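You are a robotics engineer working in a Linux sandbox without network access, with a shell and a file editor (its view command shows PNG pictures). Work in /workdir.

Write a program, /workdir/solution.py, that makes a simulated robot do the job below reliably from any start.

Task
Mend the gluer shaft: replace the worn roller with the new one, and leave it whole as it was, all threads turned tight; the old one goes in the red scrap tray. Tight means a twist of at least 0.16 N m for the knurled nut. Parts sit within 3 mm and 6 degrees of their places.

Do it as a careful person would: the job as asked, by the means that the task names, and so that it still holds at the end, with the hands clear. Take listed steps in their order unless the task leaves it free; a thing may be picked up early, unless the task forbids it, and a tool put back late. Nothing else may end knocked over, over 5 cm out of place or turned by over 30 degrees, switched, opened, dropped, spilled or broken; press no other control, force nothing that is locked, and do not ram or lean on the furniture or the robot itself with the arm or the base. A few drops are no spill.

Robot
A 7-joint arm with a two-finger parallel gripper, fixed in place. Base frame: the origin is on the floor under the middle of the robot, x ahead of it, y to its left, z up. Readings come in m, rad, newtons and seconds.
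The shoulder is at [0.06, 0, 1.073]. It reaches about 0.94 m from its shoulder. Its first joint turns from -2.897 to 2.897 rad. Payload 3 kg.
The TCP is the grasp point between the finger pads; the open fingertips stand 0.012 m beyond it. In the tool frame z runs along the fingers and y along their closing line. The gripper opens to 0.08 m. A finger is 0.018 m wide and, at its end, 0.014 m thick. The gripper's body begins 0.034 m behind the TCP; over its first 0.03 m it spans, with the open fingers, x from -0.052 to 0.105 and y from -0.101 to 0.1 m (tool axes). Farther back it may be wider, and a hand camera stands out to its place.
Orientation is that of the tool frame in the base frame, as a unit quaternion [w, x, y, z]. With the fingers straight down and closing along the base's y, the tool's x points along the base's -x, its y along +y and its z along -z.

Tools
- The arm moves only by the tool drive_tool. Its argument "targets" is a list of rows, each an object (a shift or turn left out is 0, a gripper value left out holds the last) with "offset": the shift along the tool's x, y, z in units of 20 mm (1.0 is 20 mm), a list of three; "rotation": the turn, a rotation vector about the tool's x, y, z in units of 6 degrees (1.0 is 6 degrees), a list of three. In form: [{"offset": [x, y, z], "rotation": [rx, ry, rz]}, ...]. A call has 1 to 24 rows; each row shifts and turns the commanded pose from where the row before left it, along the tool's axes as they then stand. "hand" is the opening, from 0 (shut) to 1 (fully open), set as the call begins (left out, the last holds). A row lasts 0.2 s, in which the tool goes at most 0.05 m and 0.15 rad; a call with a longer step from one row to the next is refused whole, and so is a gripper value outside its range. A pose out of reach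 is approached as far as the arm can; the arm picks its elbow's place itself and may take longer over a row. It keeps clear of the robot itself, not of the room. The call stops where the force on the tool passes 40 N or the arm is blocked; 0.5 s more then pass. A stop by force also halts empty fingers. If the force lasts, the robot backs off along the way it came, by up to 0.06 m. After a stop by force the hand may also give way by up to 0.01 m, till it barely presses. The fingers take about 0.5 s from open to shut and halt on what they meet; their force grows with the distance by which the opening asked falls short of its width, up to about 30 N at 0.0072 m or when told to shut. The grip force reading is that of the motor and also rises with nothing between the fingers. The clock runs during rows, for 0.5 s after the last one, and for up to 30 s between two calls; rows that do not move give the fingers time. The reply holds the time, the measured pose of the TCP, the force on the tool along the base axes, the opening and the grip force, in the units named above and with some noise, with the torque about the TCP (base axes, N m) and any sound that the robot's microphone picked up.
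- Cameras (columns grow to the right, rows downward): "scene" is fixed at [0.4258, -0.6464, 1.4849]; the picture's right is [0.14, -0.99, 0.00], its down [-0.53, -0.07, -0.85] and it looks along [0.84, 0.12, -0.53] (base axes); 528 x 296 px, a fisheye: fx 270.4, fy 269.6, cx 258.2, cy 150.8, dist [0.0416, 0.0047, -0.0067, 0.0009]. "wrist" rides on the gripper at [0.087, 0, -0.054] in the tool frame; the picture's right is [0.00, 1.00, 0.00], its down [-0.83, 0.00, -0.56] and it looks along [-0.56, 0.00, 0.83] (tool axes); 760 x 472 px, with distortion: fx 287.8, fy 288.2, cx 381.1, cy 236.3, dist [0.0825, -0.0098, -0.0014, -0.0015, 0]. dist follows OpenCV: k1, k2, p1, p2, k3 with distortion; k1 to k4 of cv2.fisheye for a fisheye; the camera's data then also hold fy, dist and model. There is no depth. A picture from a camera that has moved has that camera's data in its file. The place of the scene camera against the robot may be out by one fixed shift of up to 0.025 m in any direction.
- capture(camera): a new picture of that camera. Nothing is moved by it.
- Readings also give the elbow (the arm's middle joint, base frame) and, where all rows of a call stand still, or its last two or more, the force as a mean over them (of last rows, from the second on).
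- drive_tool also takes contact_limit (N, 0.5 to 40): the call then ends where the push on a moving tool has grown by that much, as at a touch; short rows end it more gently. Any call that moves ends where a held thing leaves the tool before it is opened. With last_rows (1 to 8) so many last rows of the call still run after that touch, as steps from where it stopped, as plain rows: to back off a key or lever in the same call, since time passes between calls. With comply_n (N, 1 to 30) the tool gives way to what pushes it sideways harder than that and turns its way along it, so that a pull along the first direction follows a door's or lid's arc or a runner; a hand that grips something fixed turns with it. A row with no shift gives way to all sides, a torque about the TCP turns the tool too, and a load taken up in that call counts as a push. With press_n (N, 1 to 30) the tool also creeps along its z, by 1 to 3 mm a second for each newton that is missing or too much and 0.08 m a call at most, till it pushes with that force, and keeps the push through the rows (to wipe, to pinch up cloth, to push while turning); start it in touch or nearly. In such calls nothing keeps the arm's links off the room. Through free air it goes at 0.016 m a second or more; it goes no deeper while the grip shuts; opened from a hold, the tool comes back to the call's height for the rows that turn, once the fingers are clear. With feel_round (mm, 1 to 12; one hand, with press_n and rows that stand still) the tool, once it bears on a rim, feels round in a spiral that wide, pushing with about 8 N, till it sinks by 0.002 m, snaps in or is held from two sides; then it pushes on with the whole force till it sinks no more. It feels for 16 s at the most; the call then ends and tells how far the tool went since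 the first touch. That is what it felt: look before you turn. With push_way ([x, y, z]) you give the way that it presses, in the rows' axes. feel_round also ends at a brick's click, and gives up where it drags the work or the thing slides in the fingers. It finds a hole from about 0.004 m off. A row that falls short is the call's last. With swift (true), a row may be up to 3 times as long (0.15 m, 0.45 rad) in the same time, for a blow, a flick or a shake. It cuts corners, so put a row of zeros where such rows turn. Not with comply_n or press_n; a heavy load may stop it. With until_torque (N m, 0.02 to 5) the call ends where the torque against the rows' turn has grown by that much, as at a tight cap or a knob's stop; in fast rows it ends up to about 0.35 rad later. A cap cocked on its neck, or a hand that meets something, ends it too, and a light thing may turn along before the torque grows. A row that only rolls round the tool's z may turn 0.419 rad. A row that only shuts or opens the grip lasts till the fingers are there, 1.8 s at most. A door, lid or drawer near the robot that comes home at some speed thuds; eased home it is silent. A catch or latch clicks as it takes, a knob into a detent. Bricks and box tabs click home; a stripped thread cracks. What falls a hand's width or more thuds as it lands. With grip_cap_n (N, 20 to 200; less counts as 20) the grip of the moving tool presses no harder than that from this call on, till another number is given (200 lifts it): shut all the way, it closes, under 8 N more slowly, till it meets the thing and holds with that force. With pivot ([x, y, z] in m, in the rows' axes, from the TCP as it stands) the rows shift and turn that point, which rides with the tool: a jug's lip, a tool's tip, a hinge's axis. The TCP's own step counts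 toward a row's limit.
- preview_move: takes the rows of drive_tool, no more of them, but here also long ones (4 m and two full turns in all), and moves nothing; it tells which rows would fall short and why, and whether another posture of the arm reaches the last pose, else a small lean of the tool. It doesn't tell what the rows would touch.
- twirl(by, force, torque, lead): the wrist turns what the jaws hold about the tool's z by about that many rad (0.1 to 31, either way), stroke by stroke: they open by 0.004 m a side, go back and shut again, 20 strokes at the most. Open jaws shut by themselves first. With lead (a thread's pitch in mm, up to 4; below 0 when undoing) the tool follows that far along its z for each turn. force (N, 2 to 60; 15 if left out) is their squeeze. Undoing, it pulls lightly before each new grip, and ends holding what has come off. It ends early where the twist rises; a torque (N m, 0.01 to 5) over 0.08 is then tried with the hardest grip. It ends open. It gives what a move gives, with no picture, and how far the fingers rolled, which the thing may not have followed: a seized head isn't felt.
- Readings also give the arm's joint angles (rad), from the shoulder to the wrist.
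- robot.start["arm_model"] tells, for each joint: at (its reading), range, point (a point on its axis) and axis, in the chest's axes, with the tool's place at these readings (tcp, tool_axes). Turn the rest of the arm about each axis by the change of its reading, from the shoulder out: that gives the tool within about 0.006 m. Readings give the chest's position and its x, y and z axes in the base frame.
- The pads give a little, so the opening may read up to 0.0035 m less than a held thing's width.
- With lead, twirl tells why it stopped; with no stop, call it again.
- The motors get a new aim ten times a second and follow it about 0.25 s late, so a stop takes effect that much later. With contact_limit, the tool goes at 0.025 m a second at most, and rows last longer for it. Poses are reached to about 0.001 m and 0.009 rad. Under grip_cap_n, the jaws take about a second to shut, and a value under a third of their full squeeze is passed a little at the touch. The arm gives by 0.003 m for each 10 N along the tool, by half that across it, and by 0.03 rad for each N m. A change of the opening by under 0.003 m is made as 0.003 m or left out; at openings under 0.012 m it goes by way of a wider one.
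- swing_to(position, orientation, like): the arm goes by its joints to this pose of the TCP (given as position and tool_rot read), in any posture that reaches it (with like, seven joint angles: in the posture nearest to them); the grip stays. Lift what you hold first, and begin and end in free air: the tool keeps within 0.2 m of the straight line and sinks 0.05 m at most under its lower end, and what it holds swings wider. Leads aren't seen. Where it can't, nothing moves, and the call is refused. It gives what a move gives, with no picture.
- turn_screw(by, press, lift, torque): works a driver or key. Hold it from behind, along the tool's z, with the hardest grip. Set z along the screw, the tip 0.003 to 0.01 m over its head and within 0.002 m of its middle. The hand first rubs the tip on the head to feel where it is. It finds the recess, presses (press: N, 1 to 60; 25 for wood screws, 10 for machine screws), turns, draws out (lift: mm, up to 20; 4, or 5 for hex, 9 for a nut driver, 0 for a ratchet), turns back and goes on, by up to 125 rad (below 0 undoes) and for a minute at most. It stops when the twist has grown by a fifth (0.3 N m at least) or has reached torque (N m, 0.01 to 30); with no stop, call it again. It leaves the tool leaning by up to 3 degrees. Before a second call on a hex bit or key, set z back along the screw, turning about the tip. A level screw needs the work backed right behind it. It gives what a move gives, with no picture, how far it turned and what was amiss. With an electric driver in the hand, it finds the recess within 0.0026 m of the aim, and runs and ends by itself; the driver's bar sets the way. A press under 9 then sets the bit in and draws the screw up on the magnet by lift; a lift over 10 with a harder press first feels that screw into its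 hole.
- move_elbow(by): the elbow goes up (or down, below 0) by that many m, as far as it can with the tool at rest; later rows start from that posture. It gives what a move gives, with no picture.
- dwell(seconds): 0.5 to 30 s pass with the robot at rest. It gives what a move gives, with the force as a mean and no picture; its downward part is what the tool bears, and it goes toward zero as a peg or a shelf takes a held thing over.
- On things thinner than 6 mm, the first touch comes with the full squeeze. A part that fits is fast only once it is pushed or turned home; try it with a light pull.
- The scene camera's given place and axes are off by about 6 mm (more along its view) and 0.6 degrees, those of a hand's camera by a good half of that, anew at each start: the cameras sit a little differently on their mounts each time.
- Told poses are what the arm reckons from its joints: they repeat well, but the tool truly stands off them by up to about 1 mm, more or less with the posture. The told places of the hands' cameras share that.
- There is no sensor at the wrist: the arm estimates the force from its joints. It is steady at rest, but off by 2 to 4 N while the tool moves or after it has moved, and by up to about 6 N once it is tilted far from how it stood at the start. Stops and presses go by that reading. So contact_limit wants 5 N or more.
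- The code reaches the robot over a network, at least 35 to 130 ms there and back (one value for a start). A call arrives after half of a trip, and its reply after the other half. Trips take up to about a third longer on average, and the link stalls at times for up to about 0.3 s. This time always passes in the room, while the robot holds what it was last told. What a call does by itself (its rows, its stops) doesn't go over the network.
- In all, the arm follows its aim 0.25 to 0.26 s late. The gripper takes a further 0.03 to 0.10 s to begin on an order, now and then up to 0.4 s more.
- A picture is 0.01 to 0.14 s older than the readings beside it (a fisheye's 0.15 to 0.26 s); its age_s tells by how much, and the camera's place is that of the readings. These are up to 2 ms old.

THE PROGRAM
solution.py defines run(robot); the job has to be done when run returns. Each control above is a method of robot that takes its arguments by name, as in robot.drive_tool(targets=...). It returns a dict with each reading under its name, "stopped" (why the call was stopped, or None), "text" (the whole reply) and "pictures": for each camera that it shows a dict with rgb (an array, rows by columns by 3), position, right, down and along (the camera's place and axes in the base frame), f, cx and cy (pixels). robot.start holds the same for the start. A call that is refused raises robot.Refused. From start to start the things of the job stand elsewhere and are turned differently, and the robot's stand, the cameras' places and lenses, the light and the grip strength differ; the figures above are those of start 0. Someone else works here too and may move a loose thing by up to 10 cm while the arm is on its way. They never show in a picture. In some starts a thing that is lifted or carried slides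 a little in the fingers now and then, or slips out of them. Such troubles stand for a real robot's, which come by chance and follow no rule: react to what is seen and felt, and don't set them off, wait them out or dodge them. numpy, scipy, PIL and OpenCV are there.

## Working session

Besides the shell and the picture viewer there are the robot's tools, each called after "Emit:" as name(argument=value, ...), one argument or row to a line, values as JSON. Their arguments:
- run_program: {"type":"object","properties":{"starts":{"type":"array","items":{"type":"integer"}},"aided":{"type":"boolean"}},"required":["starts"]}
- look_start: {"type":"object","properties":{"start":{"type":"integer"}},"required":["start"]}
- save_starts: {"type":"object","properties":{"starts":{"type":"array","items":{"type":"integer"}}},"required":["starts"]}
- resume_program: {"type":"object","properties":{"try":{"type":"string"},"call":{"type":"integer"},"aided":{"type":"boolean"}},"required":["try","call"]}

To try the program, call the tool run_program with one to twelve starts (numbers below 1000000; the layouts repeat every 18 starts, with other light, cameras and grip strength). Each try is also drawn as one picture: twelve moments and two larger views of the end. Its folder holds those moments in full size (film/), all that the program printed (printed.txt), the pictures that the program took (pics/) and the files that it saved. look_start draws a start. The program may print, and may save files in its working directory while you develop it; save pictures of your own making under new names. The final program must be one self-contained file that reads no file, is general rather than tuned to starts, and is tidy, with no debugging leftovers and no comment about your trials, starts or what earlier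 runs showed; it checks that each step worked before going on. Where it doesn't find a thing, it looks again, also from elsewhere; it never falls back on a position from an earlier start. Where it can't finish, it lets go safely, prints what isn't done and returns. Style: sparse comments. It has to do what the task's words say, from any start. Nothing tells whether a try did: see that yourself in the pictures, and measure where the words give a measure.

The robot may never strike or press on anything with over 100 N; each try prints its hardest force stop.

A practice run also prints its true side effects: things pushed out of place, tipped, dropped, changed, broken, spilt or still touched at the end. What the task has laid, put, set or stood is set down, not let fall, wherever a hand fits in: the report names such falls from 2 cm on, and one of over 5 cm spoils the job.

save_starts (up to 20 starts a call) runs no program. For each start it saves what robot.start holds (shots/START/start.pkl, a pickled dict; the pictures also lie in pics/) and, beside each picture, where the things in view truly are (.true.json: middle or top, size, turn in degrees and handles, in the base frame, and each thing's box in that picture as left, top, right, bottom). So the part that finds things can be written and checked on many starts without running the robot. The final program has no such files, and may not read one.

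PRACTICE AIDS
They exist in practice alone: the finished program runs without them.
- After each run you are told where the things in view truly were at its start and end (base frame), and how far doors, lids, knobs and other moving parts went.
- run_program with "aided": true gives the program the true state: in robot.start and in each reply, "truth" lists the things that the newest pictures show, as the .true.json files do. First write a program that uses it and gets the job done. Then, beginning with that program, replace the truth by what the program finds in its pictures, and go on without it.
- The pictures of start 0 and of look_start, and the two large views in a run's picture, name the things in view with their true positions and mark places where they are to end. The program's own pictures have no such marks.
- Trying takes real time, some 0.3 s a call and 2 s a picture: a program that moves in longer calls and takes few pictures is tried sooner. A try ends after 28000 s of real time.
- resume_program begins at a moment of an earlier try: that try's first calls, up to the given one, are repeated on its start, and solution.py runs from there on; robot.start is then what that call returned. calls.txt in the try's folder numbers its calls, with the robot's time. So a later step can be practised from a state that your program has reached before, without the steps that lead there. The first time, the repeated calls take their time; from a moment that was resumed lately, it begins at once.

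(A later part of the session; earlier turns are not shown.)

```bash
cd /workdir && sed -n '72,262p' runs/014_start19/log.txt | cut -c1-330
```

```text
SHOT 15 nonut
  103.6 drive p=[0.3001, 0.5754, 0.8574] F=[0.2, 0.7, 1.8] Tz=0.04 w=0.0798 g=0.1 q3=0.136  []
  104.6 drive p=[0.3001, 0.5752, 0.8573] F=[0.2, 0.6, 1.4] Tz=0.04 w=0.0318 g=42.1 q3=0.138  []
  106.1 drive p=[0.3, 0.5753, 0.931] F=[-0.4, 0.8, -1.8] Tz=-0.1 w=0.0318 g=42.0 q3=0.161 ([0.3, -0.1, 4.0], 0.0, 0) []
  107.6 drive p=[0.1772, 0.4729, 0.9305] F=[1.1, 0.5, 1.2] Tz=-0.14 w=0.0318 g=41.6 q3=0.251 ([-0.0, 0.2, 4.5], 0.0, 0) []
SHOT 16 held_slv
  109.0 drive p=[0.178, 0.473, 0.787] F=[-1.0, 0.7, 1.7] Tz=0.0 w=0.0318 g=41.8 q3=0.175 ([0.0, -0.0, 4.0], 0.0, 0) []
SHOT 17 low_slv
  111.2 drive p=[0.178, 0.473, 0.757] F=[-1.5, -1.3, 4.6] Tz=0.03 w=0.0318 g=42.5 q3=0.14 ([0.0, 0.0, 4.0], 0.0, 0) []
  112.4 drive p=[0.1778, 0.4725, 0.7567] F=[-0.4, 0.1, 1.1] Tz=0.0 w=0.0798 g=0.1 q3=0.14  []
  113.3 drive p=[0.1769, 0.4711, 0.8296] F=[-0.5, -0.5, 0.7] Tz=-0.03 w=0.0798 g=0.0 q3=0.234  []
SHOT 18 laid_slv
  114.5 drive p=[0.177, 0.4715, 0.9299] F=[1.2, -0.7, 0.3] Tz=0.07 w=0.0798 g=0.0 q3=0.302  []
  115.9 drive p=[0.2998, 0.5748, 0.9304] F=[0.4, -1.1, 0.5] Tz=-0.07 w=0.0798 g=0.0 q3=0.232  []
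SHOT 19 noslv
  119.9 drive p=[0.2963, 0.5735, 0.9298] F=[0.5, -0.7, 1.9] Tz=0.01 w=0.0798 g=0.1 q3=0.597  []
  121.6 drive p=[0.296, 0.5734, 0.9299] F=[-0.6, 0.5, 1.4] Tz=-0.05 w=0.0798 g=0.1 q3=0.265  []
  122.6 drive p=[0.2967, 0.5736, 0.8852] F=[-0.2, 0.2, 2.8] Tz=-0.14 w=0.0798 g=0.0 q3=0.244  []
SHOT 20 lean
  125.2 drive p=[0.297, 0.5737, 0.8333] F=[-0.3, 1.0, 1.8] Tz=0.02 w=0.0798 g=0.1 q3=0.183  []
  126.7 drive p=[0.2969, 0.5738, 0.8334] F=[-0.2, 0.8, 1.5] Tz=0.02 w=0.055 g=42.3 q3=0.183  []
  128.8 drive p=[0.2969, 0.5738, 0.89] F=[-0.8, -1.1, -1.0] Tz=-0.19 w=0.055 g=41.8 q3=0.215 ([-0.9, 0.1, 5.9], 0.0, 0) []
  129.8 drive p=[0.2972, 0.5731, 0.9298] F=[0.4, -0.4, -0.1] Tz=-0.16 w=0.055 g=41.6 q3=0.239 ([-0.7, -0.7, 5.8], 0.0, 0) []
  131.1 drive p=[0.2991, 0.4143, 0.9297] F=[0.5, 0.3, -0.6] Tz=-0.09 w=0.055 g=42.1 q3=0.169 ([-0.7, -0.5, 5.7], 0.0, 0) []
SHOT 21 held_worn
  132.5 drive p=[0.2995, 0.4153, 0.7857] F=[0.8, -0.4, 1.5] Tz=-0.01 w=0.055 g=41.9 q3=0.197 ([-0.3, -0.2, 6.1], 0.0, 0) []
SHOT 22 low_worn
  134.6 drive p=[0.2997, 0.4154, 0.7557] F=[0.1, -0.2, 1.3] Tz=-0.11 w=0.055 g=41.9 q3=0.169 ([-0.4, -0.2, 5.9], 0.0, 0) []
  135.6 drive p=[0.2998, 0.4154, 0.7556] F=[0.0, -0.6, 2.0] Tz=-0.09 w=0.08 g=0.0 q3=0.169  []
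  136.5 drive p=[0.3, 0.415, 0.8295] F=[1.5, -1.0, 1.5] Tz=0.02 w=0.08 g=0.1 q3=0.166  []
SHOT 23 laid_worn
  137.8 drive p=[0.2996, 0.4153, 0.93] F=[-0.5, -0.5, 0.9] Tz=-0.03 w=0.08 g=0.0 q3=0.168  []
  139.5 drive p=[0.2994, 0.4152, 0.9305] F=[0.4, 0.1, 0.8] Tz=0.0 w=0.08 g=0.1 q3=0.12  []
  143.7 drive p=[0.3001, 0.415, 0.9304] F=[0.0, 0.9, 0.2] Tz=0.08 w=0.08 g=0.1 q3=0.138  []
  144.6 swing p=[0.3, 0.415, 0.9304] F=[0.0, 0.9, 0.4] Tz=0.06 w=0.08 g=0.0 q3=0.138  []
  145.4 drive p=[0.3, 0.415, 0.9303] F=[-0.2, 1.1, 0.4] Tz=0.06 w=0.08 g=0.0 q3=0.138  []
  146.1 drive p=[0.3033, 0.4166, 0.9292] F=[-0.5, -0.1, 2.3] Tz=0.01 w=0.08 g=0.1 q3=0.136  []
SHOT 24 find_worn
  147.5 drive p=[0.3031, 0.4173, 0.7948] F=[0.8, 0.0, 1.7] Tz=0.07 w=0.08 g=0.1 q3=0.103  []
SHOT 25 near_worn
  149.7 drive p=[0.3031, 0.4168, 0.7563] F=[1.4, 0.5, 1.6] Tz=0.1 w=0.08 g=0.1 q3=0.077  []
  151.3 drive p=[0.3031, 0.4166, 0.7563] F=[0.9, 0.4, 1.6] Tz=0.12 w=0.0558 g=42.1 q3=0.073  []
  152.9 drive p=[0.3026, 0.4169, 0.9295] F=[1.0, 0.5, 0.0] Tz=-0.08 w=0.0558 g=41.7 q3=0.18 ([-0.3, -0.3, 5.5], 0.0, 0) []
  154.9 drive p=[0.4819, 0.6308, 0.9293] F=[-0.7, -0.7, -0.9] Tz=0.04 w=0.0558 g=42.2 q3=0.045 ([-0.2, 0.1, 5.3], -30.0, 0) []
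SHOT 26 tray
  155.7 drive p=[0.4821, 0.631, 0.9296] F=[0.0, -0.6, -0.8] Tz=-0.01 w=0.0558 g=41.6 q3=0.045 ([0.1, 0.0, 4.6], -30.0, 0) []
SHOT 27 held_scrap
  157.2 drive p=[0.4818, 0.631, 0.7916] F=[0.0, 0.5, 1.2] Tz=-0.14 w=0.0558 g=42.3 q3=0.045 ([-0.2, -0.1, 5.6], -30.0, 0) []
SHOT 28 low_scrap
  159.4 drive p=[0.4821, 0.6312, 0.7603] F=[0.4, -0.4, 2.4] Tz=0.04 w=0.0558 g=41.9 q3=0.044 ([0.2, -0.1, 5.3], -30.0, 0) []
  160.7 drive p=[0.4821, 0.6311, 0.7602] F=[0.6, 0.1, 1.5] Tz=0.06 w=0.0638 g=0.0 q3=0.044  []
  161.6 drive p=[0.4814, 0.6308, 0.8299] F=[0.3, -0.2, 0.9] Tz=0.07 w=0.0638 g=0.1 q3=0.049  []
SHOT 29 laid_scrap
  162.8 drive p=[0.481, 0.6301, 0.9295] F=[0.5, 0.2, 0.6] Tz=-0.04 w=0.0638 g=0.2 q3=0.058  []
  163.8 drive p=[0.4812, 0.6309, 0.9297] F=[0.3, -0.4, 2.7] Tz=0.01 w=0.0798 g=0.0 q3=0.058  []
  165.3 drive p=[0.4895, 0.4435, 0.9289] F=[0.3, 1.4, 1.5] Tz=-0.04 w=0.0798 g=0.1 q3=0.093  []
SHOT 30 find_new 
  166.7 drive p=[0.4902, 0.4438, 0.7945] F=[0.0, -0.7, 2.3] Tz=-0.01 w=0.0798 g=0.0 q3=0.077  []
SHOT 31 near_new 
  168.6 drive p=[0.4899, 0.4436, 0.7615] F=[0.9, 0.6, 1.8] Tz=0.15 w=0.0798 g=0.0 q3=0.051  []
  170.1 drive p=[0.4899, 0.4434, 0.7614] F=[0.4, 0.6, 1.5] Tz=0.17 w=0.055 g=42.0 q3=0.049  []
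  171.9 drive p=[0.4898, 0.4434, 0.9301] F=[-0.1, -0.4, 1.4] Tz=0.05 w=0.0 g=29.0 q3=0.082 ([-31.9, -0.3, 179.2], -99.0, 0) []
LOST new roller
  173.4 dwell p=[0.4897, 0.4433, 0.93] F=[0.2, 0.2, 1.5] Tz=0.06 w=0.0 g=29.4 q3=0.082  []
SHOT 32 lost
  174.4 drive p=[0.4898, 0.4429, 0.9798] F=[0.3, 0.6, 0.6] Tz=0.07 w=0.08 g=0.1 q3=0.091  []
SHOT 33 lost_hi
{'name': 'new roller', 'centre': [0.513, 0.466, 0.751], 'size': [0.056, 0.056, 0.022], 'yaw': -99.0, 'tilt': 0, 'foot_top_z': [0.74, 0.762]}
  175.4 drive p=[0.4897, 0.4434, 0.9305] F=[-0.1, 0.6, 1.1] Tz=0.09 w=0.08 g=0.0 q3=0.091  []
  176.2 drive p=[0.5129, 0.4662, 0.9302] F=[-0.5, 0.3, 1.3] Tz=-0.01 w=0.08 g=0.1 q3=0.089  []
SHOT 34 find_new 
  177.6 drive p=[0.5135, 0.4664, 0.7954] F=[-0.1, -0.6, 2.1] Tz=-0.02 w=0.08 g=0.2 q3=0.077  []
SHOT 35 near_new 
  179.5 drive p=[0.5133, 0.466, 0.7616] F=[0.3, -0.7, 2.1] Tz=0.06 w=0.08 g=0.0 q3=0.072  []
  181.0 drive p=[0.5133, 0.4661, 0.7619] F=[1.4, -0.5, 1.4] Tz=0.02 w=0.055 g=41.7 q3=0.077  []
  182.5 drive p=[0.5124, 0.4657, 0.9295] F=[-0.8, -0.1, -0.6] Tz=0.06 w=0.055 g=42.1 q3=0.115 ([0.8, -0.2, 11.5], -99.0, 0) []
  185.0 drive p=[0.3007, 0.5744, 0.9292] F=[1.0, 1.2, 0.1] Tz=0.03 w=0.055 g=42.0 q3=0.244 ([0.7, 0.5, 11.2], -77.0, 0) []
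SHOT 36 inhand_new
  186.9 drive p=[0.2995, 0.5751, 0.93] F=[1.3, -0.2, -1.2] Tz=-0.09 w=0.055 g=41.9 q3=0.293 ([0.1, 0.5, 11.0], -60.0, 0) []
  188.1 swing p=[0.2995, 0.575, 0.9302] F=[0.0, 1.0, 0.0] Tz=-0.02 w=0.055 g=42.4 q3=0.038 ([0.1, 0.5, 11.2], -60.0, 0) []
SHOT 37 over_new 
  189.3 drive p=[0.3004, 0.5752, 0.8907] F=[2.0, 0.1, 0.3] Tz=0.09 w=0.055 g=42.5 q3=0.042 ([0.3, 0.4, 10.7], -60.0, 0) []
  190.9 drive p=[0.3002, 0.575, 0.8783] F=[0.4, 0.6, 2.0] Tz=0.04 w=0.055 g=42.3 q3=0.044 ([0.0, 0.2, 11.3], -60.0, 0) []
  192.4 drive p=[0.3003, 0.5753, 0.8532] F=[1.0, 1.5, 1.1] Tz=0.12 w=0.055 g=41.5 q3=0.044 ([0.3, 0.3, 11.2], -60.0, 0) []
  193.4 drive p=[0.3003, 0.5753, 0.8533] F=[1.0, 1.5, 2.0] Tz=0.09 w=0.08 g=0.0 q3=0.044  []
  194.3 drive p=[0.3003, 0.5744, 0.8946] F=[0.0, 0.8, 1.6] Tz=0.0 w=0.08 g=0.1 q3=0.054  []
SHOT 38 on_new 
{'name': 'new roller', 'centre': [0.3, 0.575, 0.829], 'size': [0.056, 0.056, 0.022], 'yaw': -60.0, 'tilt': 0, 'foot_top_z': [0.818, 0.84]}
  195.1 drive p=[0.3003, 0.5747, 0.9307] F=[-0.2, 0.5, 1.7] Tz=0.04 w=0.08 g=0.2 q3=0.061  []
  197.2 drive p=[0.1785, 0.4739, 0.9299] F=[0.1, 0.5, 1.7] Tz=-0.01 w=0.08 g=0.0 q3=0.129  []
SHOT 39 find_long
  198.8 drive p=[0.1787, 0.4731, 0.7949] F=[1.2, 0.5, 1.9] Tz=0.04 w=0.08 g=0.0 q3=0.068  []
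SHOT 40 near_long
  200.9 drive p=[0.1782, 0.4739, 0.7567] F=[0.2, 0.3, 3.0] Tz=0.17 w=0.08 g=0.1 q3=0.051  []
  202.1 drive p=[0.1782, 0.4739, 0.7568] F=[0.4, 0.2, 3.1] Tz=0.17 w=0.031 g=42.1 q3=0.051  []
  203.8 drive p=[0.1793, 0.4734, 0.9299] F=[-0.7, 0.0, -0.8] Tz=-0.05 w=0.031 g=41.9 q3=0.136 ([1.4, -0.0, 3.9], 0.0, 0) []
  205.8 drive p=[0.3002, 0.5755, 0.93] F=[0.2, -0.3, 0.9] Tz=0.03 w=0.031 g=42.1 q3=0.021 ([0.6, -0.0, 4.0], -9.0, 0) []
  207.4 swing p=[0.3003, 0.5757, 0.9313] F=[0.9, -0.8, 0.0] Tz=0.0 w=0.031 g=41.6 q3=0.017 ([0.8, 0.0, 3.3], -9.0, 0) []
SHOT 41 over_long
  209.3 drive p=[0.3015, 0.5753, 0.8861] F=[0.3, -0.7, 1.7] Tz=0.04 w=0.031 g=41.9 q3=0.023 ([0.5, 0.4, 4.1], -9.0, 0) []
  210.9 drive p=[0.3007, 0.5757, 0.8744] F=[0.1, 1.6, 2.8] Tz=0.15 w=0.031 g=41.9 q3=0.023 ([0.9, 0.4, 3.4], -9.0, 0) []
  212.3 drive p=[0.301, 0.5758, 0.8564] F=[-1.3, -1.9, 9.1] Tz=0.12 w=0.031 g=42.1 q3=0.03 ([0.7, -0.3, 3.4], -8.0, 0) []
  213.8 drive p=[0.3009, 0.5757, 0.8564] F=[0.1, -0.1, 3.6] Tz=0.11 w=0.08 g=0.2 q3=0.031  []
  214.8 drive p=[0.3005, 0.5742, 0.8948] F=[-0.6, 0.6, 1.4] Tz=-0.09 w=0.08 g=0.0 q3=0.038  []
SHOT 42 on_long
{'name': 'long spacer sleeve', 'centre': [0.301, 0.575, 0.853], 'size': [0.032, 0.032, 0.026], 'yaw': -8.0, 'tilt': 0, 'foot_top_z': [0.84, 0.866]}
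  215.6 drive p=[0.3004, 0.5743, 0.9302] F=[0.3, 0.6, 1.2] Tz=-0.06 w=0.08 g=0.1 q3=0.044  []
  217.1 drive p=[0.1416, 0.5998, 0.9304] F=[0.5, -0.3, 1.3] Tz=-0.01 w=0.08 g=0.1 q3=0.176  []
SHOT 43 find_knur
  218.6 drive p=[0.1413, 0.6009, 0.7959] F=[0.0, -0.6, 2.3] Tz=0.04 w=0.08 g=0.1 q3=0.115  []
SHOT 44 near_knur
  220.9 drive p=[0.1413, 0.6002, 0.7534] F=[-0.2, -0.3, 2.3] Tz=0.13 w=0.08 g=0.1 q3=0.103  []
  221.8 drive p=[0.1413, 0.6002, 0.7532] F=[-0.6, -0.5, 2.5] Tz=0.15 w=0.0393 g=41.9 q3=0.103  []
  223.3 drive p=[0.141, 0.599, 0.9296] F=[1.6, 0.0, -0.5] Tz=0.01 w=0.0393 g=41.8 q3=0.18 ([-1.0, 0.1, 6.6], 134.0, 0) []
  224.9 drive p=[0.3006, 0.5749, 0.9303] F=[-0.9, -0.2, 0.5] Tz=0.06 w=0.0393 g=41.8 q3=0.045 ([-1.2, 0.0, 6.3], 119.0, 0) []
  225.7 swing p=[0.3004, 0.5747, 0.9303] F=[-0.1, 0.1, 0.3] Tz=0.11 w=0.0393 g=42.2 q3=0.045 ([-1.4, -0.1, 6.3], 119.0, 0) []
SHOT 45 over_nut
  226.7 drive p=[0.2999, 0.5733, 0.9004] F=[-0.1, -0.6, 0.2] Tz=0.2 w=0.0393 g=41.7 q3=0.047 ([-1.6, 0.5, 6.4], 119.0, 0) []
  228.2 drive p=[0.2993, 0.5736, 0.8955] F=[0.7, 0.9, 1.1] Tz=0.12 w=0.0393 g=41.8 q3=0.047 ([-1.2, 0.8, 6.5], 119.0, 0) []
  229.2 drive p=[0.2993, 0.5736, 0.8956] F=[0.7, 1.0, 2.3] Tz=0.14 w=0.0522 g=0.0 q3=0.047  []
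SHOT 46 on_nut
  232.3 drive p=[0.3002, 0.5754, 0.8856] F=[0.7, 0.5, 1.9] Tz=0.0 w=0.0522 g=0.0 q3=0.621  []
  234.5 drive p=[0.3004, 0.5755, 0.8857] F=[0.8, 0.7, 2.0] Tz=0.0 w=0.0385 g=41.7 q3=0.621  []
  237.7 drive p=[0.2999, 0.5753, 0.8846] F=[0.2, 1.5, 1.5] Tz=0.11 w=0.0385 g=42.4 q3=-0.251  []
  238.6 drive p=[0.3, 0.5753, 0.8845] F=[-0.1, 0.8, 1.4] Tz=0.13 w=0.0525 g=0.1 q3=-0.25  []
SHOT 47 do
{'name': 'knurled nut', 'centre': [0.3, 0.575, 0.883], 'size': [0.04, 0.04, 0.014], 'yaw': -167.0, 'tilt': 0, 'foot_top_z': [0.876, 0.89]}
  242.0 drive p=[0.3006, 0.5755, 0.8855] F=[-0.4, 0.7, 1.5] Tz=-0.11 w=0.0525 g=0.1 q3=0.616  []
  243.4 drive p=[0.3002, 0.5756, 0.8855] F=[-0.1, -0.1, 1.1] Tz=-0.08 w=0.0395 g=42.3 q3=0.616  []
  246.6 drive p=[0.3, 0.575, 0.8841] F=[-2.8, -1.9, 1.5] Tz=0.06 w=0.0395 g=41.9 q3=-0.264  []
  247.5 drive p=[0.3001, 0.5751, 0.8841] F=[-0.6, 0.1, 0.5] Tz=0.08 w=0.0515 g=0.1 q3=-0.264  []
{'name': 'knurled nut', 'centre': [0.3, 0.575, 0.882], 'size': [0.04, 0.04, 0.014], 'yaw': -93.0, 'tilt': 0, 'foot_top_z': [0.875, 0.889]}
  250.7 drive p=[0.3002, 0.5753, 0.8837] F=[-0.7, 1.6, 1.2] Tz=0.02 w=0.0515 g=0.1 q3=0.618  []
  251.6 drive p=[0.3001, 0.5752, 0.8841] F=[-1.6, 0.7, 0.7] Tz=0.03 w=0.039 g=42.3 q3=0.618  []
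  254.7 drive p=[0.3001, 0.5754, 0.883] F=[-0.3, 1.0, 2.0] Tz=0.09 w=0.039 g=41.7 q3=-0.262  []
  255.7 drive p=[0.3001, 0.5754, 0.883] F=[0.6, 0.5, 2.4] Tz=0.12 w=0.052 g=0.0 q3=-0.26  []
{'name': 'knurled nut', 'centre': [0.3, 0.575, 0.88], 'size': [0.04, 0.04, 0.014], 'yaw': -19.0, 'tilt': 0, 'foot_top_z': [0.873, 0.887]}
  258.8 drive p=[0.3, 0.5759, 0.8833] F=[-0.5, 0.3, 1.5] Tz=-0.1 w=0.052 g=0.0 q3=0.616  []
  260.5 drive p=[0.3002, 0.5755, 0.883] F=[0.0, 0.2, 0.2] Tz=-0.02 w=0.0395 g=42.0 q3=0.613  []
  263.7 drive p=[0.3002, 0.5752, 0.8815] F=[-2.1, 0.7, 1.4] Tz=0.06 w=0.0395 g=41.5 q3=-0.269  []
  264.6 drive p=[0.3004, 0.5753, 0.8817] F=[0.6, 1.1, 0.9] Tz=0.07 w=0.0525 g=0.1 q3=-0.267  []
SHOT 48 do
{'name': 'knurled nut', 'centre': [0.3, 0.575, 0.879], 'size': [0.04, 0.04, 0.014], 'yaw': 54.0, 'tilt': 0, 'foot_top_z': [0.872, 0.886]}
  267.9 drive p=[0.2996, 0.5751, 0.881] F=[0.3, 1.5, 1.6] Tz=-0.02 w=0.0525 g=0.0 q3=0.623  []
  268.8 drive p=[0.3001, 0.575, 0.8809] F=[0.4, 0.4, 1.5] Tz=-0.11 w=0.0393 g=42.0 q3=0.621  []
  271.9 drive p=[0.3004, 0.575, 0.8794] F=[-0.9, -2.8, 3.5] Tz=0.04 w=0.0393 g=42.0 q3=-0.257  []
  272.9 drive p=[0.3003, 0.5752, 0.8797] F=[0.4, -1.0, 1.9] Tz=0.13 w=0.0522 g=0.1 q3=-0.255  []
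{'name': 'knurled nut', 'centre': [0.3, 0.575, 0.877], 'size': [0.04, 0.04, 0.014], 'yaw': 127.0, 'tilt': 0, 'foot_top_z': [0.87, 0.884]}
  276.0 drive p=[0.2999, 0.5758, 0.8805] F=[0.2, 1.2, 0.9] Tz=0.03 w=0.0522 g=0.1 q3=0.625  []
  277.0 drive p=[0.3002, 0.5755, 0.8803] F=[0.6, 1.5, 1.4] Tz=0.02 w=0.0393 g=42.1 q3=0.623  []
  280.1 drive p=[0.3001, 0.5753, 0.879] F=[-0.5, 0.0, 1.6] Tz=-0.05 w=0.039 g=41.7 q3=-0.267  []
  280.9 drive p=[0.3002, 0.5753, 0.879] F=[-0.3, -0.6, 0.6] Tz=-0.05 w=0.052 g=0.0 q3=-0.267  []
{'name': 'knurled nut', 'centre': [0.3, 0.575, 0.876], 'size': [0.04, 0.04, 0.014], 'yaw': -159.0, 'tilt': 0, 'foot_top_z': [0.869, 0.883]}
  284.0 drive p=[0.2996, 0.5751, 0.8787] F=[1.9, 0.9, 1.5] Tz=0.1 w=0.052 g=0.0 q3=0.62  []
  285.0 drive p=[0.3001, 0.5748, 0.8787] F=[1.8, 0.3, 0.6] Tz=0.11 w=0.0395 g=41.7 q3=0.618  []
  288.1 drive p=[0.3007, 0.5748, 0.8775] F=[-0.8, -1.7, 1.2] Tz=0.01 w=0.0395 g=42.2 q3=-0.276  []
  289.1 drive p=[0.3, 0.5752, 0.8778] F=[-0.6, 0.2, 0.5] Tz=0.02 w=0.0515 g=0.1 q3=-0.272  []
SHOT 49 do
{'name': 'knurled nut', 'centre': [0.3, 0.575, 0.875], 'size': [0.04, 0.04, 0.014], 'yaw': -86.0, 'tilt': 0, 'foot_top_z': [0.868, 0.882]}
  292.3 drive p=[0.2999, 0.575, 0.8775] F=[0.0, -1.5, 1.6] Tz=0.06 w=0.0515 g=0.2 q3=0.62  []
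  293.8 drive p=[0.3001, 0.575, 0.8773] F=[0.1, 0.6, 1.4] Tz=0.08 w=0.039 g=17.2 q3=0.618  []
  295.5 drive p=[0.3003, 0.5751, 0.8767] F=[1.0, 1.2, 0.8] Tz=0.07 w=0.039 g=17.3 q3=0.302  []
  296.9 drive p=[0.3003, 0.5751, 0.8767] F=[0.4, 0.7, 1.8] Tz=-0.02 w=0.039 g=17.0 q3=0.288  []
      165.0
  298.4 drive p=[0.3003, 0.5751, 0.8767] F=[-0.2, -0.4, -1.4] Tz=0.05 w=0.039 g=17.4 q3=0.272  []
      159.0
  299.2 drive p=[0.3003, 0.5751, 0.8767] F=[-1.0, -0.2, -3.0] Tz=0.02 w=0.039 g=17.0 q3=0.257  []
      153.0
  299.9 drive p=[0.3003, 0.5751, 0.8766] F=[1.2, 0.0, -0.9] Tz=0.11 w=0.039 g=17.0 q3=0.241  []
      147.0
  300.7 drive p=[0.3003, 0.5751, 0.8766] F=[0.3, 0.0, -1.9] Tz=0.07 w=0.039 g=16.6 q3=0.227  []
      142.0
  301.4 drive p=[0.3003, 0.5751, 0.8766] F=[0.2, 0.0, -1.8] Tz=0.17 w=0.039 g=16.9 q3=0.211  []
      136.0
  302.2 drive p=[0.3003, 0.5751, 0.8766] F=[-0.9, -1.0, 0.2] Tz=0.24 w=0.039 g=17.2 q3=0.195  []
      131.0
  302.9 drive p=[0.3003, 0.5751, 0.8765] F=[-0.4, -0.5, -2.2] Tz=0.36 w=0.039 g=17.3 q3=0.147  []
      125.0
  303.7 drive p=[0.3003, 0.5751, 0.8765] F=[1.3, 0.9, -1.6] Tz=0.29 w=0.039 g=17.0 q3=0.129  []
      119.0
  304.4 drive p=[0.3003, 0.5753, 0.8772] F=[0.2, 1.8, -1.3] Tz=0.29 w=0.0395 g=18.7 q3=0.113  []
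      118.0
  305.2 drive p=[0.3002, 0.5754, 0.8779] F=[-0.4, -1.0, 1.2] Tz=0.28 w=0.0398 g=21.5 q3=0.098  []
      118.0
  306.9 drive p=[0.3007, 0.5751, 0.8772] F=[-0.4, 0.4, 1.0] Tz=0.0 w=0.0798 g=0.0 q3=0.096  []
SHOT 50 tight
  308.1 drive p=[0.2994, 0.5749, 0.9406] F=[-0.5, 0.8, -0.4] Tz=-0.09 w=0.0798 g=0.0 q3=0.047  []
SHOT 51 end
```

```bash
cd /workdir && for s in 28 31 34; do echo == $s; grep -n -B9 -A12 '^LOST' runs/014_start$s/log.txt | cut -c1-330; done
```

```text
== 28
145-{'name': 'new roller', 'centre': [0.406, 0.548, 0.829], 'size': [0.056, 0.056, 0.022], 'yaw': 136.0, 'tilt': 0, 'foot_top_z': [0.818, 0.84]}
146-  182.7 drive p=[0.4053, 0.5474, 0.9298] F=[-0.2, 0.8, 0.1] Tz=0.15 w=0.08 g=0.2 q3=-0.009  []
147-  184.1 drive p=[0.2495, 0.5742, 0.93] F=[0.2, 1.2, -0.4] Tz=0.1 w=0.08 g=0.1 q3=0.044  []
148-SHOT 35 find_long
149-  185.5 drive p=[0.249, 0.5753, 0.7944] F=[0.0, 1.1, 0.3] Tz=0.05 w=0.08 g=0.0 q3=0.019  []
150-SHOT 36 near_long
151-  187.6 drive p=[0.2487, 0.5747, 0.7572] F=[-0.5, 0.0, 1.2] Tz=0.03 w=0.08 g=0.1 q3=0.019  []
152-  189.0 drive p=[0.2486, 0.5744, 0.7567] F=[-0.6, -0.1, 1.3] Tz=0.03 w=0.0319 g=34.5 q3=0.019  []
153-  190.5 drive p=[0.2488, 0.5744, 0.9298] F=[0.4, 1.8, -1.9] Tz=0.09 w=0.0 g=26.5 q3=0.016 ([2.1, 86.6, 173.8], -37.0, 11) []
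154:LOST long spacer sleeve
155-  192.0 dwell p=[0.2489, 0.5744, 0.9296] F=[0.0, 1.8, -1.7] Tz=0.05 w=0.0 g=26.9 q3=0.016  []
156-SHOT 37 lost
157-  193.0 drive p=[0.2482, 0.5745, 0.9797] F=[1.1, 1.7, -0.4] Tz=0.08 w=0.08 g=0.0 q3=0.024  []
158-SHOT 38 lost_hi
159-{'name': 'long spacer sleeve', 'centre': [0.161, 0.602, 0.753], 'size': [0.032, 0.032, 0.026], 'yaw': -35.0, 'tilt': 0, 'foot_top_z': [0.74, 0.766]}
160-  194.1 drive p=[0.2488, 0.5749, 0.9298] F=[1.0, -0.2, 1.8] Tz=0.09 w=0.08 g=0.0 q3=0.031  []
161-  195.2 drive p=[0.1615, 0.602, 0.9305] F=[3.0, 1.9, -1.1] Tz=0.06 w=0.08 g=0.0 q3=0.108  []
162-SHOT 39 find_long
163-  196.6 drive p=[0.1611, 0.6019, 0.7951] F=[1.8, 0.0, 1.5] Tz=0.04 w=0.08 g=0.0 q3=0.068  []
164-SHOT 40 near_long
165-  198.8 drive p=[0.161, 0.6017, 0.7564] F=[1.0, 1.9, 0.2] Tz=0.08 w=0.08 g=0.0 q3=0.063  []
166-  199.7 drive p=[0.161, 0.6017, 0.7563] F=[1.2, 1.8, 0.2] Tz=0.07 w=0.0319 g=33.6 q3=0.063  []
== 31
68-  104.7 drive p=[0.7518, 0.1583, 0.8295] F=[-0.1, 0.5, -1.3] Tz=-0.05 w=0.0799 g=0.1 q3=0.148  []
69-SHOT 14 laid_nut
70-  106.0 drive p=[0.753, 0.1579, 0.93] F=[-0.8, 0.4, 0.8] Tz=-0.03 w=0.0799 g=0.1 q3=0.166  []
71-  107.4 drive p=[0.725, 0.0006, 0.9297] F=[-0.6, 2.2, 0.0] Tz=0.05 w=0.0799 g=0.1 q3=0.04  []
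72-SHOT 15 nonut
73-  108.7 drive p=[0.7243, 0.0006, 0.8571] F=[-1.5, 1.1, 2.3] Tz=0.22 w=0.0799 g=0.1 q3=0.035  []
74-  109.9 drive p=[0.7242, 0.0005, 0.8572] F=[-1.5, 1.3, 2.2] Tz=0.23 w=0.0319 g=30.5 q3=0.035  []
75-  111.5 drive p=[0.7245, 0.0008, 0.9299] F=[-1.7, 0.1, 0.4] Tz=-0.15 w=0.0319 g=29.8 q3=0.038 ([-0.5, 0.2, 3.9], -90.0, 0) []
76-  113.2 drive p=[0.6217, 0.1233, 0.9311] F=[-0.6, 0.1, 0.5] Tz=-0.02 w=0.0 g=19.2 q3=0.101 ([2.4, 5.0, 178.1], -89.0, 0) []
77:LOST long spacer sleeve
78-  114.8 dwell p=[0.6218, 0.1232, 0.9311] F=[-0.5, 0.0, 0.5] Tz=-0.03 w=0.0 g=19.3 q3=0.101  []
79-SHOT 16 lost
80-  116.0 drive p=[0.6215, 0.1231, 0.9798] F=[-2.0, 0.5, -0.9] Tz=-0.11 w=0.0801 g=0.1 q3=0.105  []
81-SHOT 17 lost_hi
82-{'name': 'long spacer sleeve', 'centre': [0.619, 0.128, 0.753], 'size': [0.032, 0.032, 0.026], 'yaw': -89.0, 'tilt': 0, 'foot_top_z': [0.74, 0.766]}
83-  117.7 drive p=[0.7253, -0.0003, 0.9304] F=[-2.7, 0.3, 1.5] Tz=0.11 w=0.0801 g=0.0 q3=0.03  []
84-SHOT 18 noslv
85-  121.8 drive p=[0.7224, 0.0019, 0.9298] F=[0.6, 1.9, -1.0] Tz=-0.16 w=0.0801 g=0.0 q3=0.417  []
86-  123.6 drive p=[0.7233, 0.002, 0.9302] F=[-0.9, 1.0, -0.2] Tz=-0.2 w=0.0801 g=0.0 q3=0.016  []
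87-  124.6 drive p=[0.7236, 0.0024, 0.8848] F=[-1.5, -0.2, -0.7] Tz=-0.11 w=0.0801 g=0.1 q3=-0.01  []
88-SHOT 19 lean
89-  127.3 drive p=[0.7226, 0.0021, 0.8337] F=[-3.0, 0.7, 1.0] Tz=-0.02 w=0.0801 g=0.0 q3=-0.038  []
== 34
145-{'name': 'new roller', 'centre': [0.194, 0.689, 0.829], 'size': [0.056, 0.056, 0.022], 'yaw': -45.0, 'tilt': 0, 'foot_top_z': [0.818, 0.84]}
146-  193.2 drive p=[0.1942, 0.6896, 0.9311] F=[-2.1, -0.8, 2.4] Tz=-0.11 w=0.08 g=0.1 q3=0.012  []
147-  194.7 drive p=[0.0706, 0.588, 0.93] F=[-1.2, 0.2, 1.2] Tz=-0.05 w=0.08 g=0.0 q3=0.143  []
148-SHOT 35 find_long
149-  196.2 drive p=[0.0702, 0.5892, 0.7959] F=[-0.7, -1.6, 0.2] Tz=-0.07 w=0.08 g=0.1 q3=0.093  []
150-SHOT 36 near_long
151-  198.4 drive p=[0.0703, 0.5895, 0.7571] F=[-1.4, -0.5, 2.8] Tz=0.09 w=0.08 g=0.1 q3=0.084  []
152-  199.6 drive p=[0.0703, 0.5894, 0.7571] F=[-1.3, -0.7, 2.8] Tz=0.09 w=0.0309 g=37.8 q3=0.084  []
153-  201.1 drive p=[0.0703, 0.5882, 0.907] F=[-0.1, -1.6, 0.9] Tz=-0.05 w=0.0 g=29.2 q3=0.147 ([48.5, 97.9, 153.9], -112.0, 178) []
154:LOST long spacer sleeve
155-  202.7 dwell p=[0.0701, 0.5884, 0.9068] F=[0.1, -0.4, 1.2] Tz=-0.04 w=0.0 g=29.2 q3=0.147  []
156-SHOT 37 lost
157-  203.7 drive p=[0.0706, 0.5878, 0.9799] F=[-1.2, 1.0, 0.0] Tz=-0.03 w=0.0798 g=0.0 q3=0.169  []
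158-SHOT 38 lost_hi
159-{'name': 'long spacer sleeve', 'centre': [-0.029, 0.543, 0.753], 'size': [0.032, 0.032, 0.026], 'yaw': -110.0, 'tilt': 180, 'foot_top_z': [0.74, 0.766]}
160-  204.8 drive p=[0.0709, 0.5884, 0.9298] F=[-0.2, -0.9, 2.7] Tz=-0.01 w=0.0798 g=0.1 q3=0.169  []
161-  206.0 drive p=[-0.0294, 0.5429, 0.9298] F=[0.7, -0.3, 0.9] Tz=-0.13 w=0.0798 g=0.0 q3=0.274  []
162-SHOT 39 find_long
163-  207.5 drive p=[-0.029, 0.5428, 0.7948] F=[-0.6, -0.1, 2.0] Tz=-0.03 w=0.0798 g=0.1 q3=0.176  []
164-SHOT 40 near_long
165-  209.9 drive p=[-0.0289, 0.5433, 0.7572] F=[-2.2, -0.2, 2.3] Tz=-0.12 w=0.0798 g=0.1 q3=0.15  []
166-  211.3 drive p=[-0.0288, 0.5432, 0.7572] F=[-2.3, 0.1, 1.6] Tz=-0.11 w=0.032 g=38.0 q3=0.15  []
167-  212.9 drive p=[-0.0289, 0.5435, 0.9304] F=[-0.2, 1.0, 0.8] Tz=-0.02 w=0.032 g=37.9 q3=0.281 ([0.5, 0.2, 4.4], -110.0, 180) []
168-  214.3 drive p=[0.1015, 0.629, 0.9291] F=[-1.3, -2.3, 0.2] Tz=0.01 w=0.0 g=29.5 q3=0.14 ([-38.7, 53.2, 174.9], 125.0, 1) []
169:LOST long spacer sleeve
170-  215.9 dwell p=[0.1016, 0.6288, 0.9291] F=[-0.8, -2.1, 0.4] Tz=-0.03 w=0.0 g=29.2 q3=0.14  []
171-SHOT 41 lost
172-  217.0 drive p=[0.1015, 0.6284, 0.9799] F=[0.0, -0.4, -0.3] Tz=-0.08 w=0.08 g=0.1 q3=0.154  []
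173-SHOT 42 lost_hi
174-{'name': 'long spacer sleeve', 'centre': [0.052, 0.67, 0.753], 'size': [0.032, 0.032, 0.026], 'yaw': 120.0, 'tilt': 0, 'foot_top_z': [0.74, 0.766]}
175-  218.2 drive p=[0.1013, 0.629, 0.9301] F=[-0.8, 0.6, 1.3] Tz=-0.02 w=0.08 g=0.0 q3=0.154  []
176-  220.7 drive p=[0.0516, 0.6705, 0.9306] F=[-0.6, -0.9, -0.3] Tz=-0.03 w=0.08 g=0.1 q3=-0.063  []
177-SHOT 43 find_long
178-  222.4 drive p=[0.0522, 0.6702, 0.7948] F=[-0.5, -0.9, 2.5] Tz=-0.13 w=0.08 g=0.0 q3=-0.04  []
179-SHOT 44 near_long
180-  224.6 drive p=[0.0515, 0.67, 0.7663] F=[-2.2, -0.5, 2.6] Tz=-0.23 w=0.08 g=0.1 q3=-0.035  []
181-  225.8 drive p=[0.0515, 0.67, 0.7663] F=[-2.0, -0.7, 2.5] Tz=-0.26 w=0.0307 g=38.0 q3=-0.035  []
```

```bash
cd /workdir && ls runs/014_start34 runs/014_start34/pics | head -120; cat runs/014_start34/printed.txt | head; grep -n -i 'thud\|left the\|sound' -r runs/014_start*/calls.txt runs/014_start*/log.txt | head -20; sed -n 1,5p runs/014_start34/calls.txt | cut -c1-300
```

```text
runs/014_start34:
01_survey0.pkl
02_survey1.pkl
03_cal.pkl
04_cal.pkl
05_cal.pkl
06_cal.pkl
07_cal_low.pkl
08_cal_low.pkl
09_undo.pkl
10_undo.pkl
11_undo.pkl
12_held_nut.pkl
13_low_nut.pkl
14_laid_nut.pkl
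15_nonut.pkl
16_held_slv.pkl
17_low_slv.pkl
18_laid_slv.pkl
19_noslv.pkl
20_lean.pkl
21_held_worn.pkl
22_low_worn.pkl
23_laid_worn.pkl
24_find_worn.pkl
25_near_worn.pkl
26_tray.pkl
27_held_scrap.pkl
28_low_scrap.pkl
29_laid_scrap.pkl
30_find_new .pkl
31_near_new .pkl
32_inhand_new.pkl
33_over_new .pkl
34_on_new .pkl
35_find_long.pkl
36_near_long.pkl
37_lost.pkl
38_lost_hi.pkl
39_find_long.pkl
40_near_long.pkl
41_lost.pkl
42_lost_hi.pkl
43_find_long.pkl
44_near_long.pkl
45_over_long.pkl
46_on_long.pkl
47_find_knur.pkl
48_near_knur.pkl
49_over_nut.pkl
50_on_nut.pkl
51_do.pkl
52_do.pkl
53_do.pkl
54_tight.pkl
55_end.pkl
calls.txt
film
film.png
log.txt
pics
printed.txt
solution.py

runs/014_start34/pics:
000_scene.json
000_scene.png
000_wrist.json
000_wrist.png
004_wrist.json
004_wrist.png
007_wrist.json
007_wrist.png
010_wrist.json
010_wrist.png
013_wrist.json
013_wrist.png
015_wrist.json
015_wrist.png
017_wrist.json
017_wrist.png
024_wrist.json
024_wrist.png
027_wrist.json
027_wrist.png
038_wrist.json
038_wrist.png
055_wrist.json
055_wrist.png
072_wrist.json
072_wrist.png
078_wrist.json
078_wrist.png
081_wrist.json
081_wrist.png
085_wrist.json
085_wrist.png
089_wrist.json
089_wrist.png
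095_wrist.json
095_wrist.png
097_wrist.json
097_wrist.png
102_wrist.json
102_wrist.png
105_wrist.json
105_wrist.png
110_wrist.json
110_wrist.png
117_wrist.json
117_wrist.png
119_wrist.json
119_wrist.png
124_wrist.json
124_wrist.png
132_wrist.json
132_wrist.png
134_wrist.json
134_wrist.png
140_wrist.json
LOST long spacer sleeve
LOST long spacer sleeve
1 0.1 s preview_move
2 0.2 s preview_move
3 3.5 s drive_tool
4 3.6 s capture
5 5.8 s drive_tool
```

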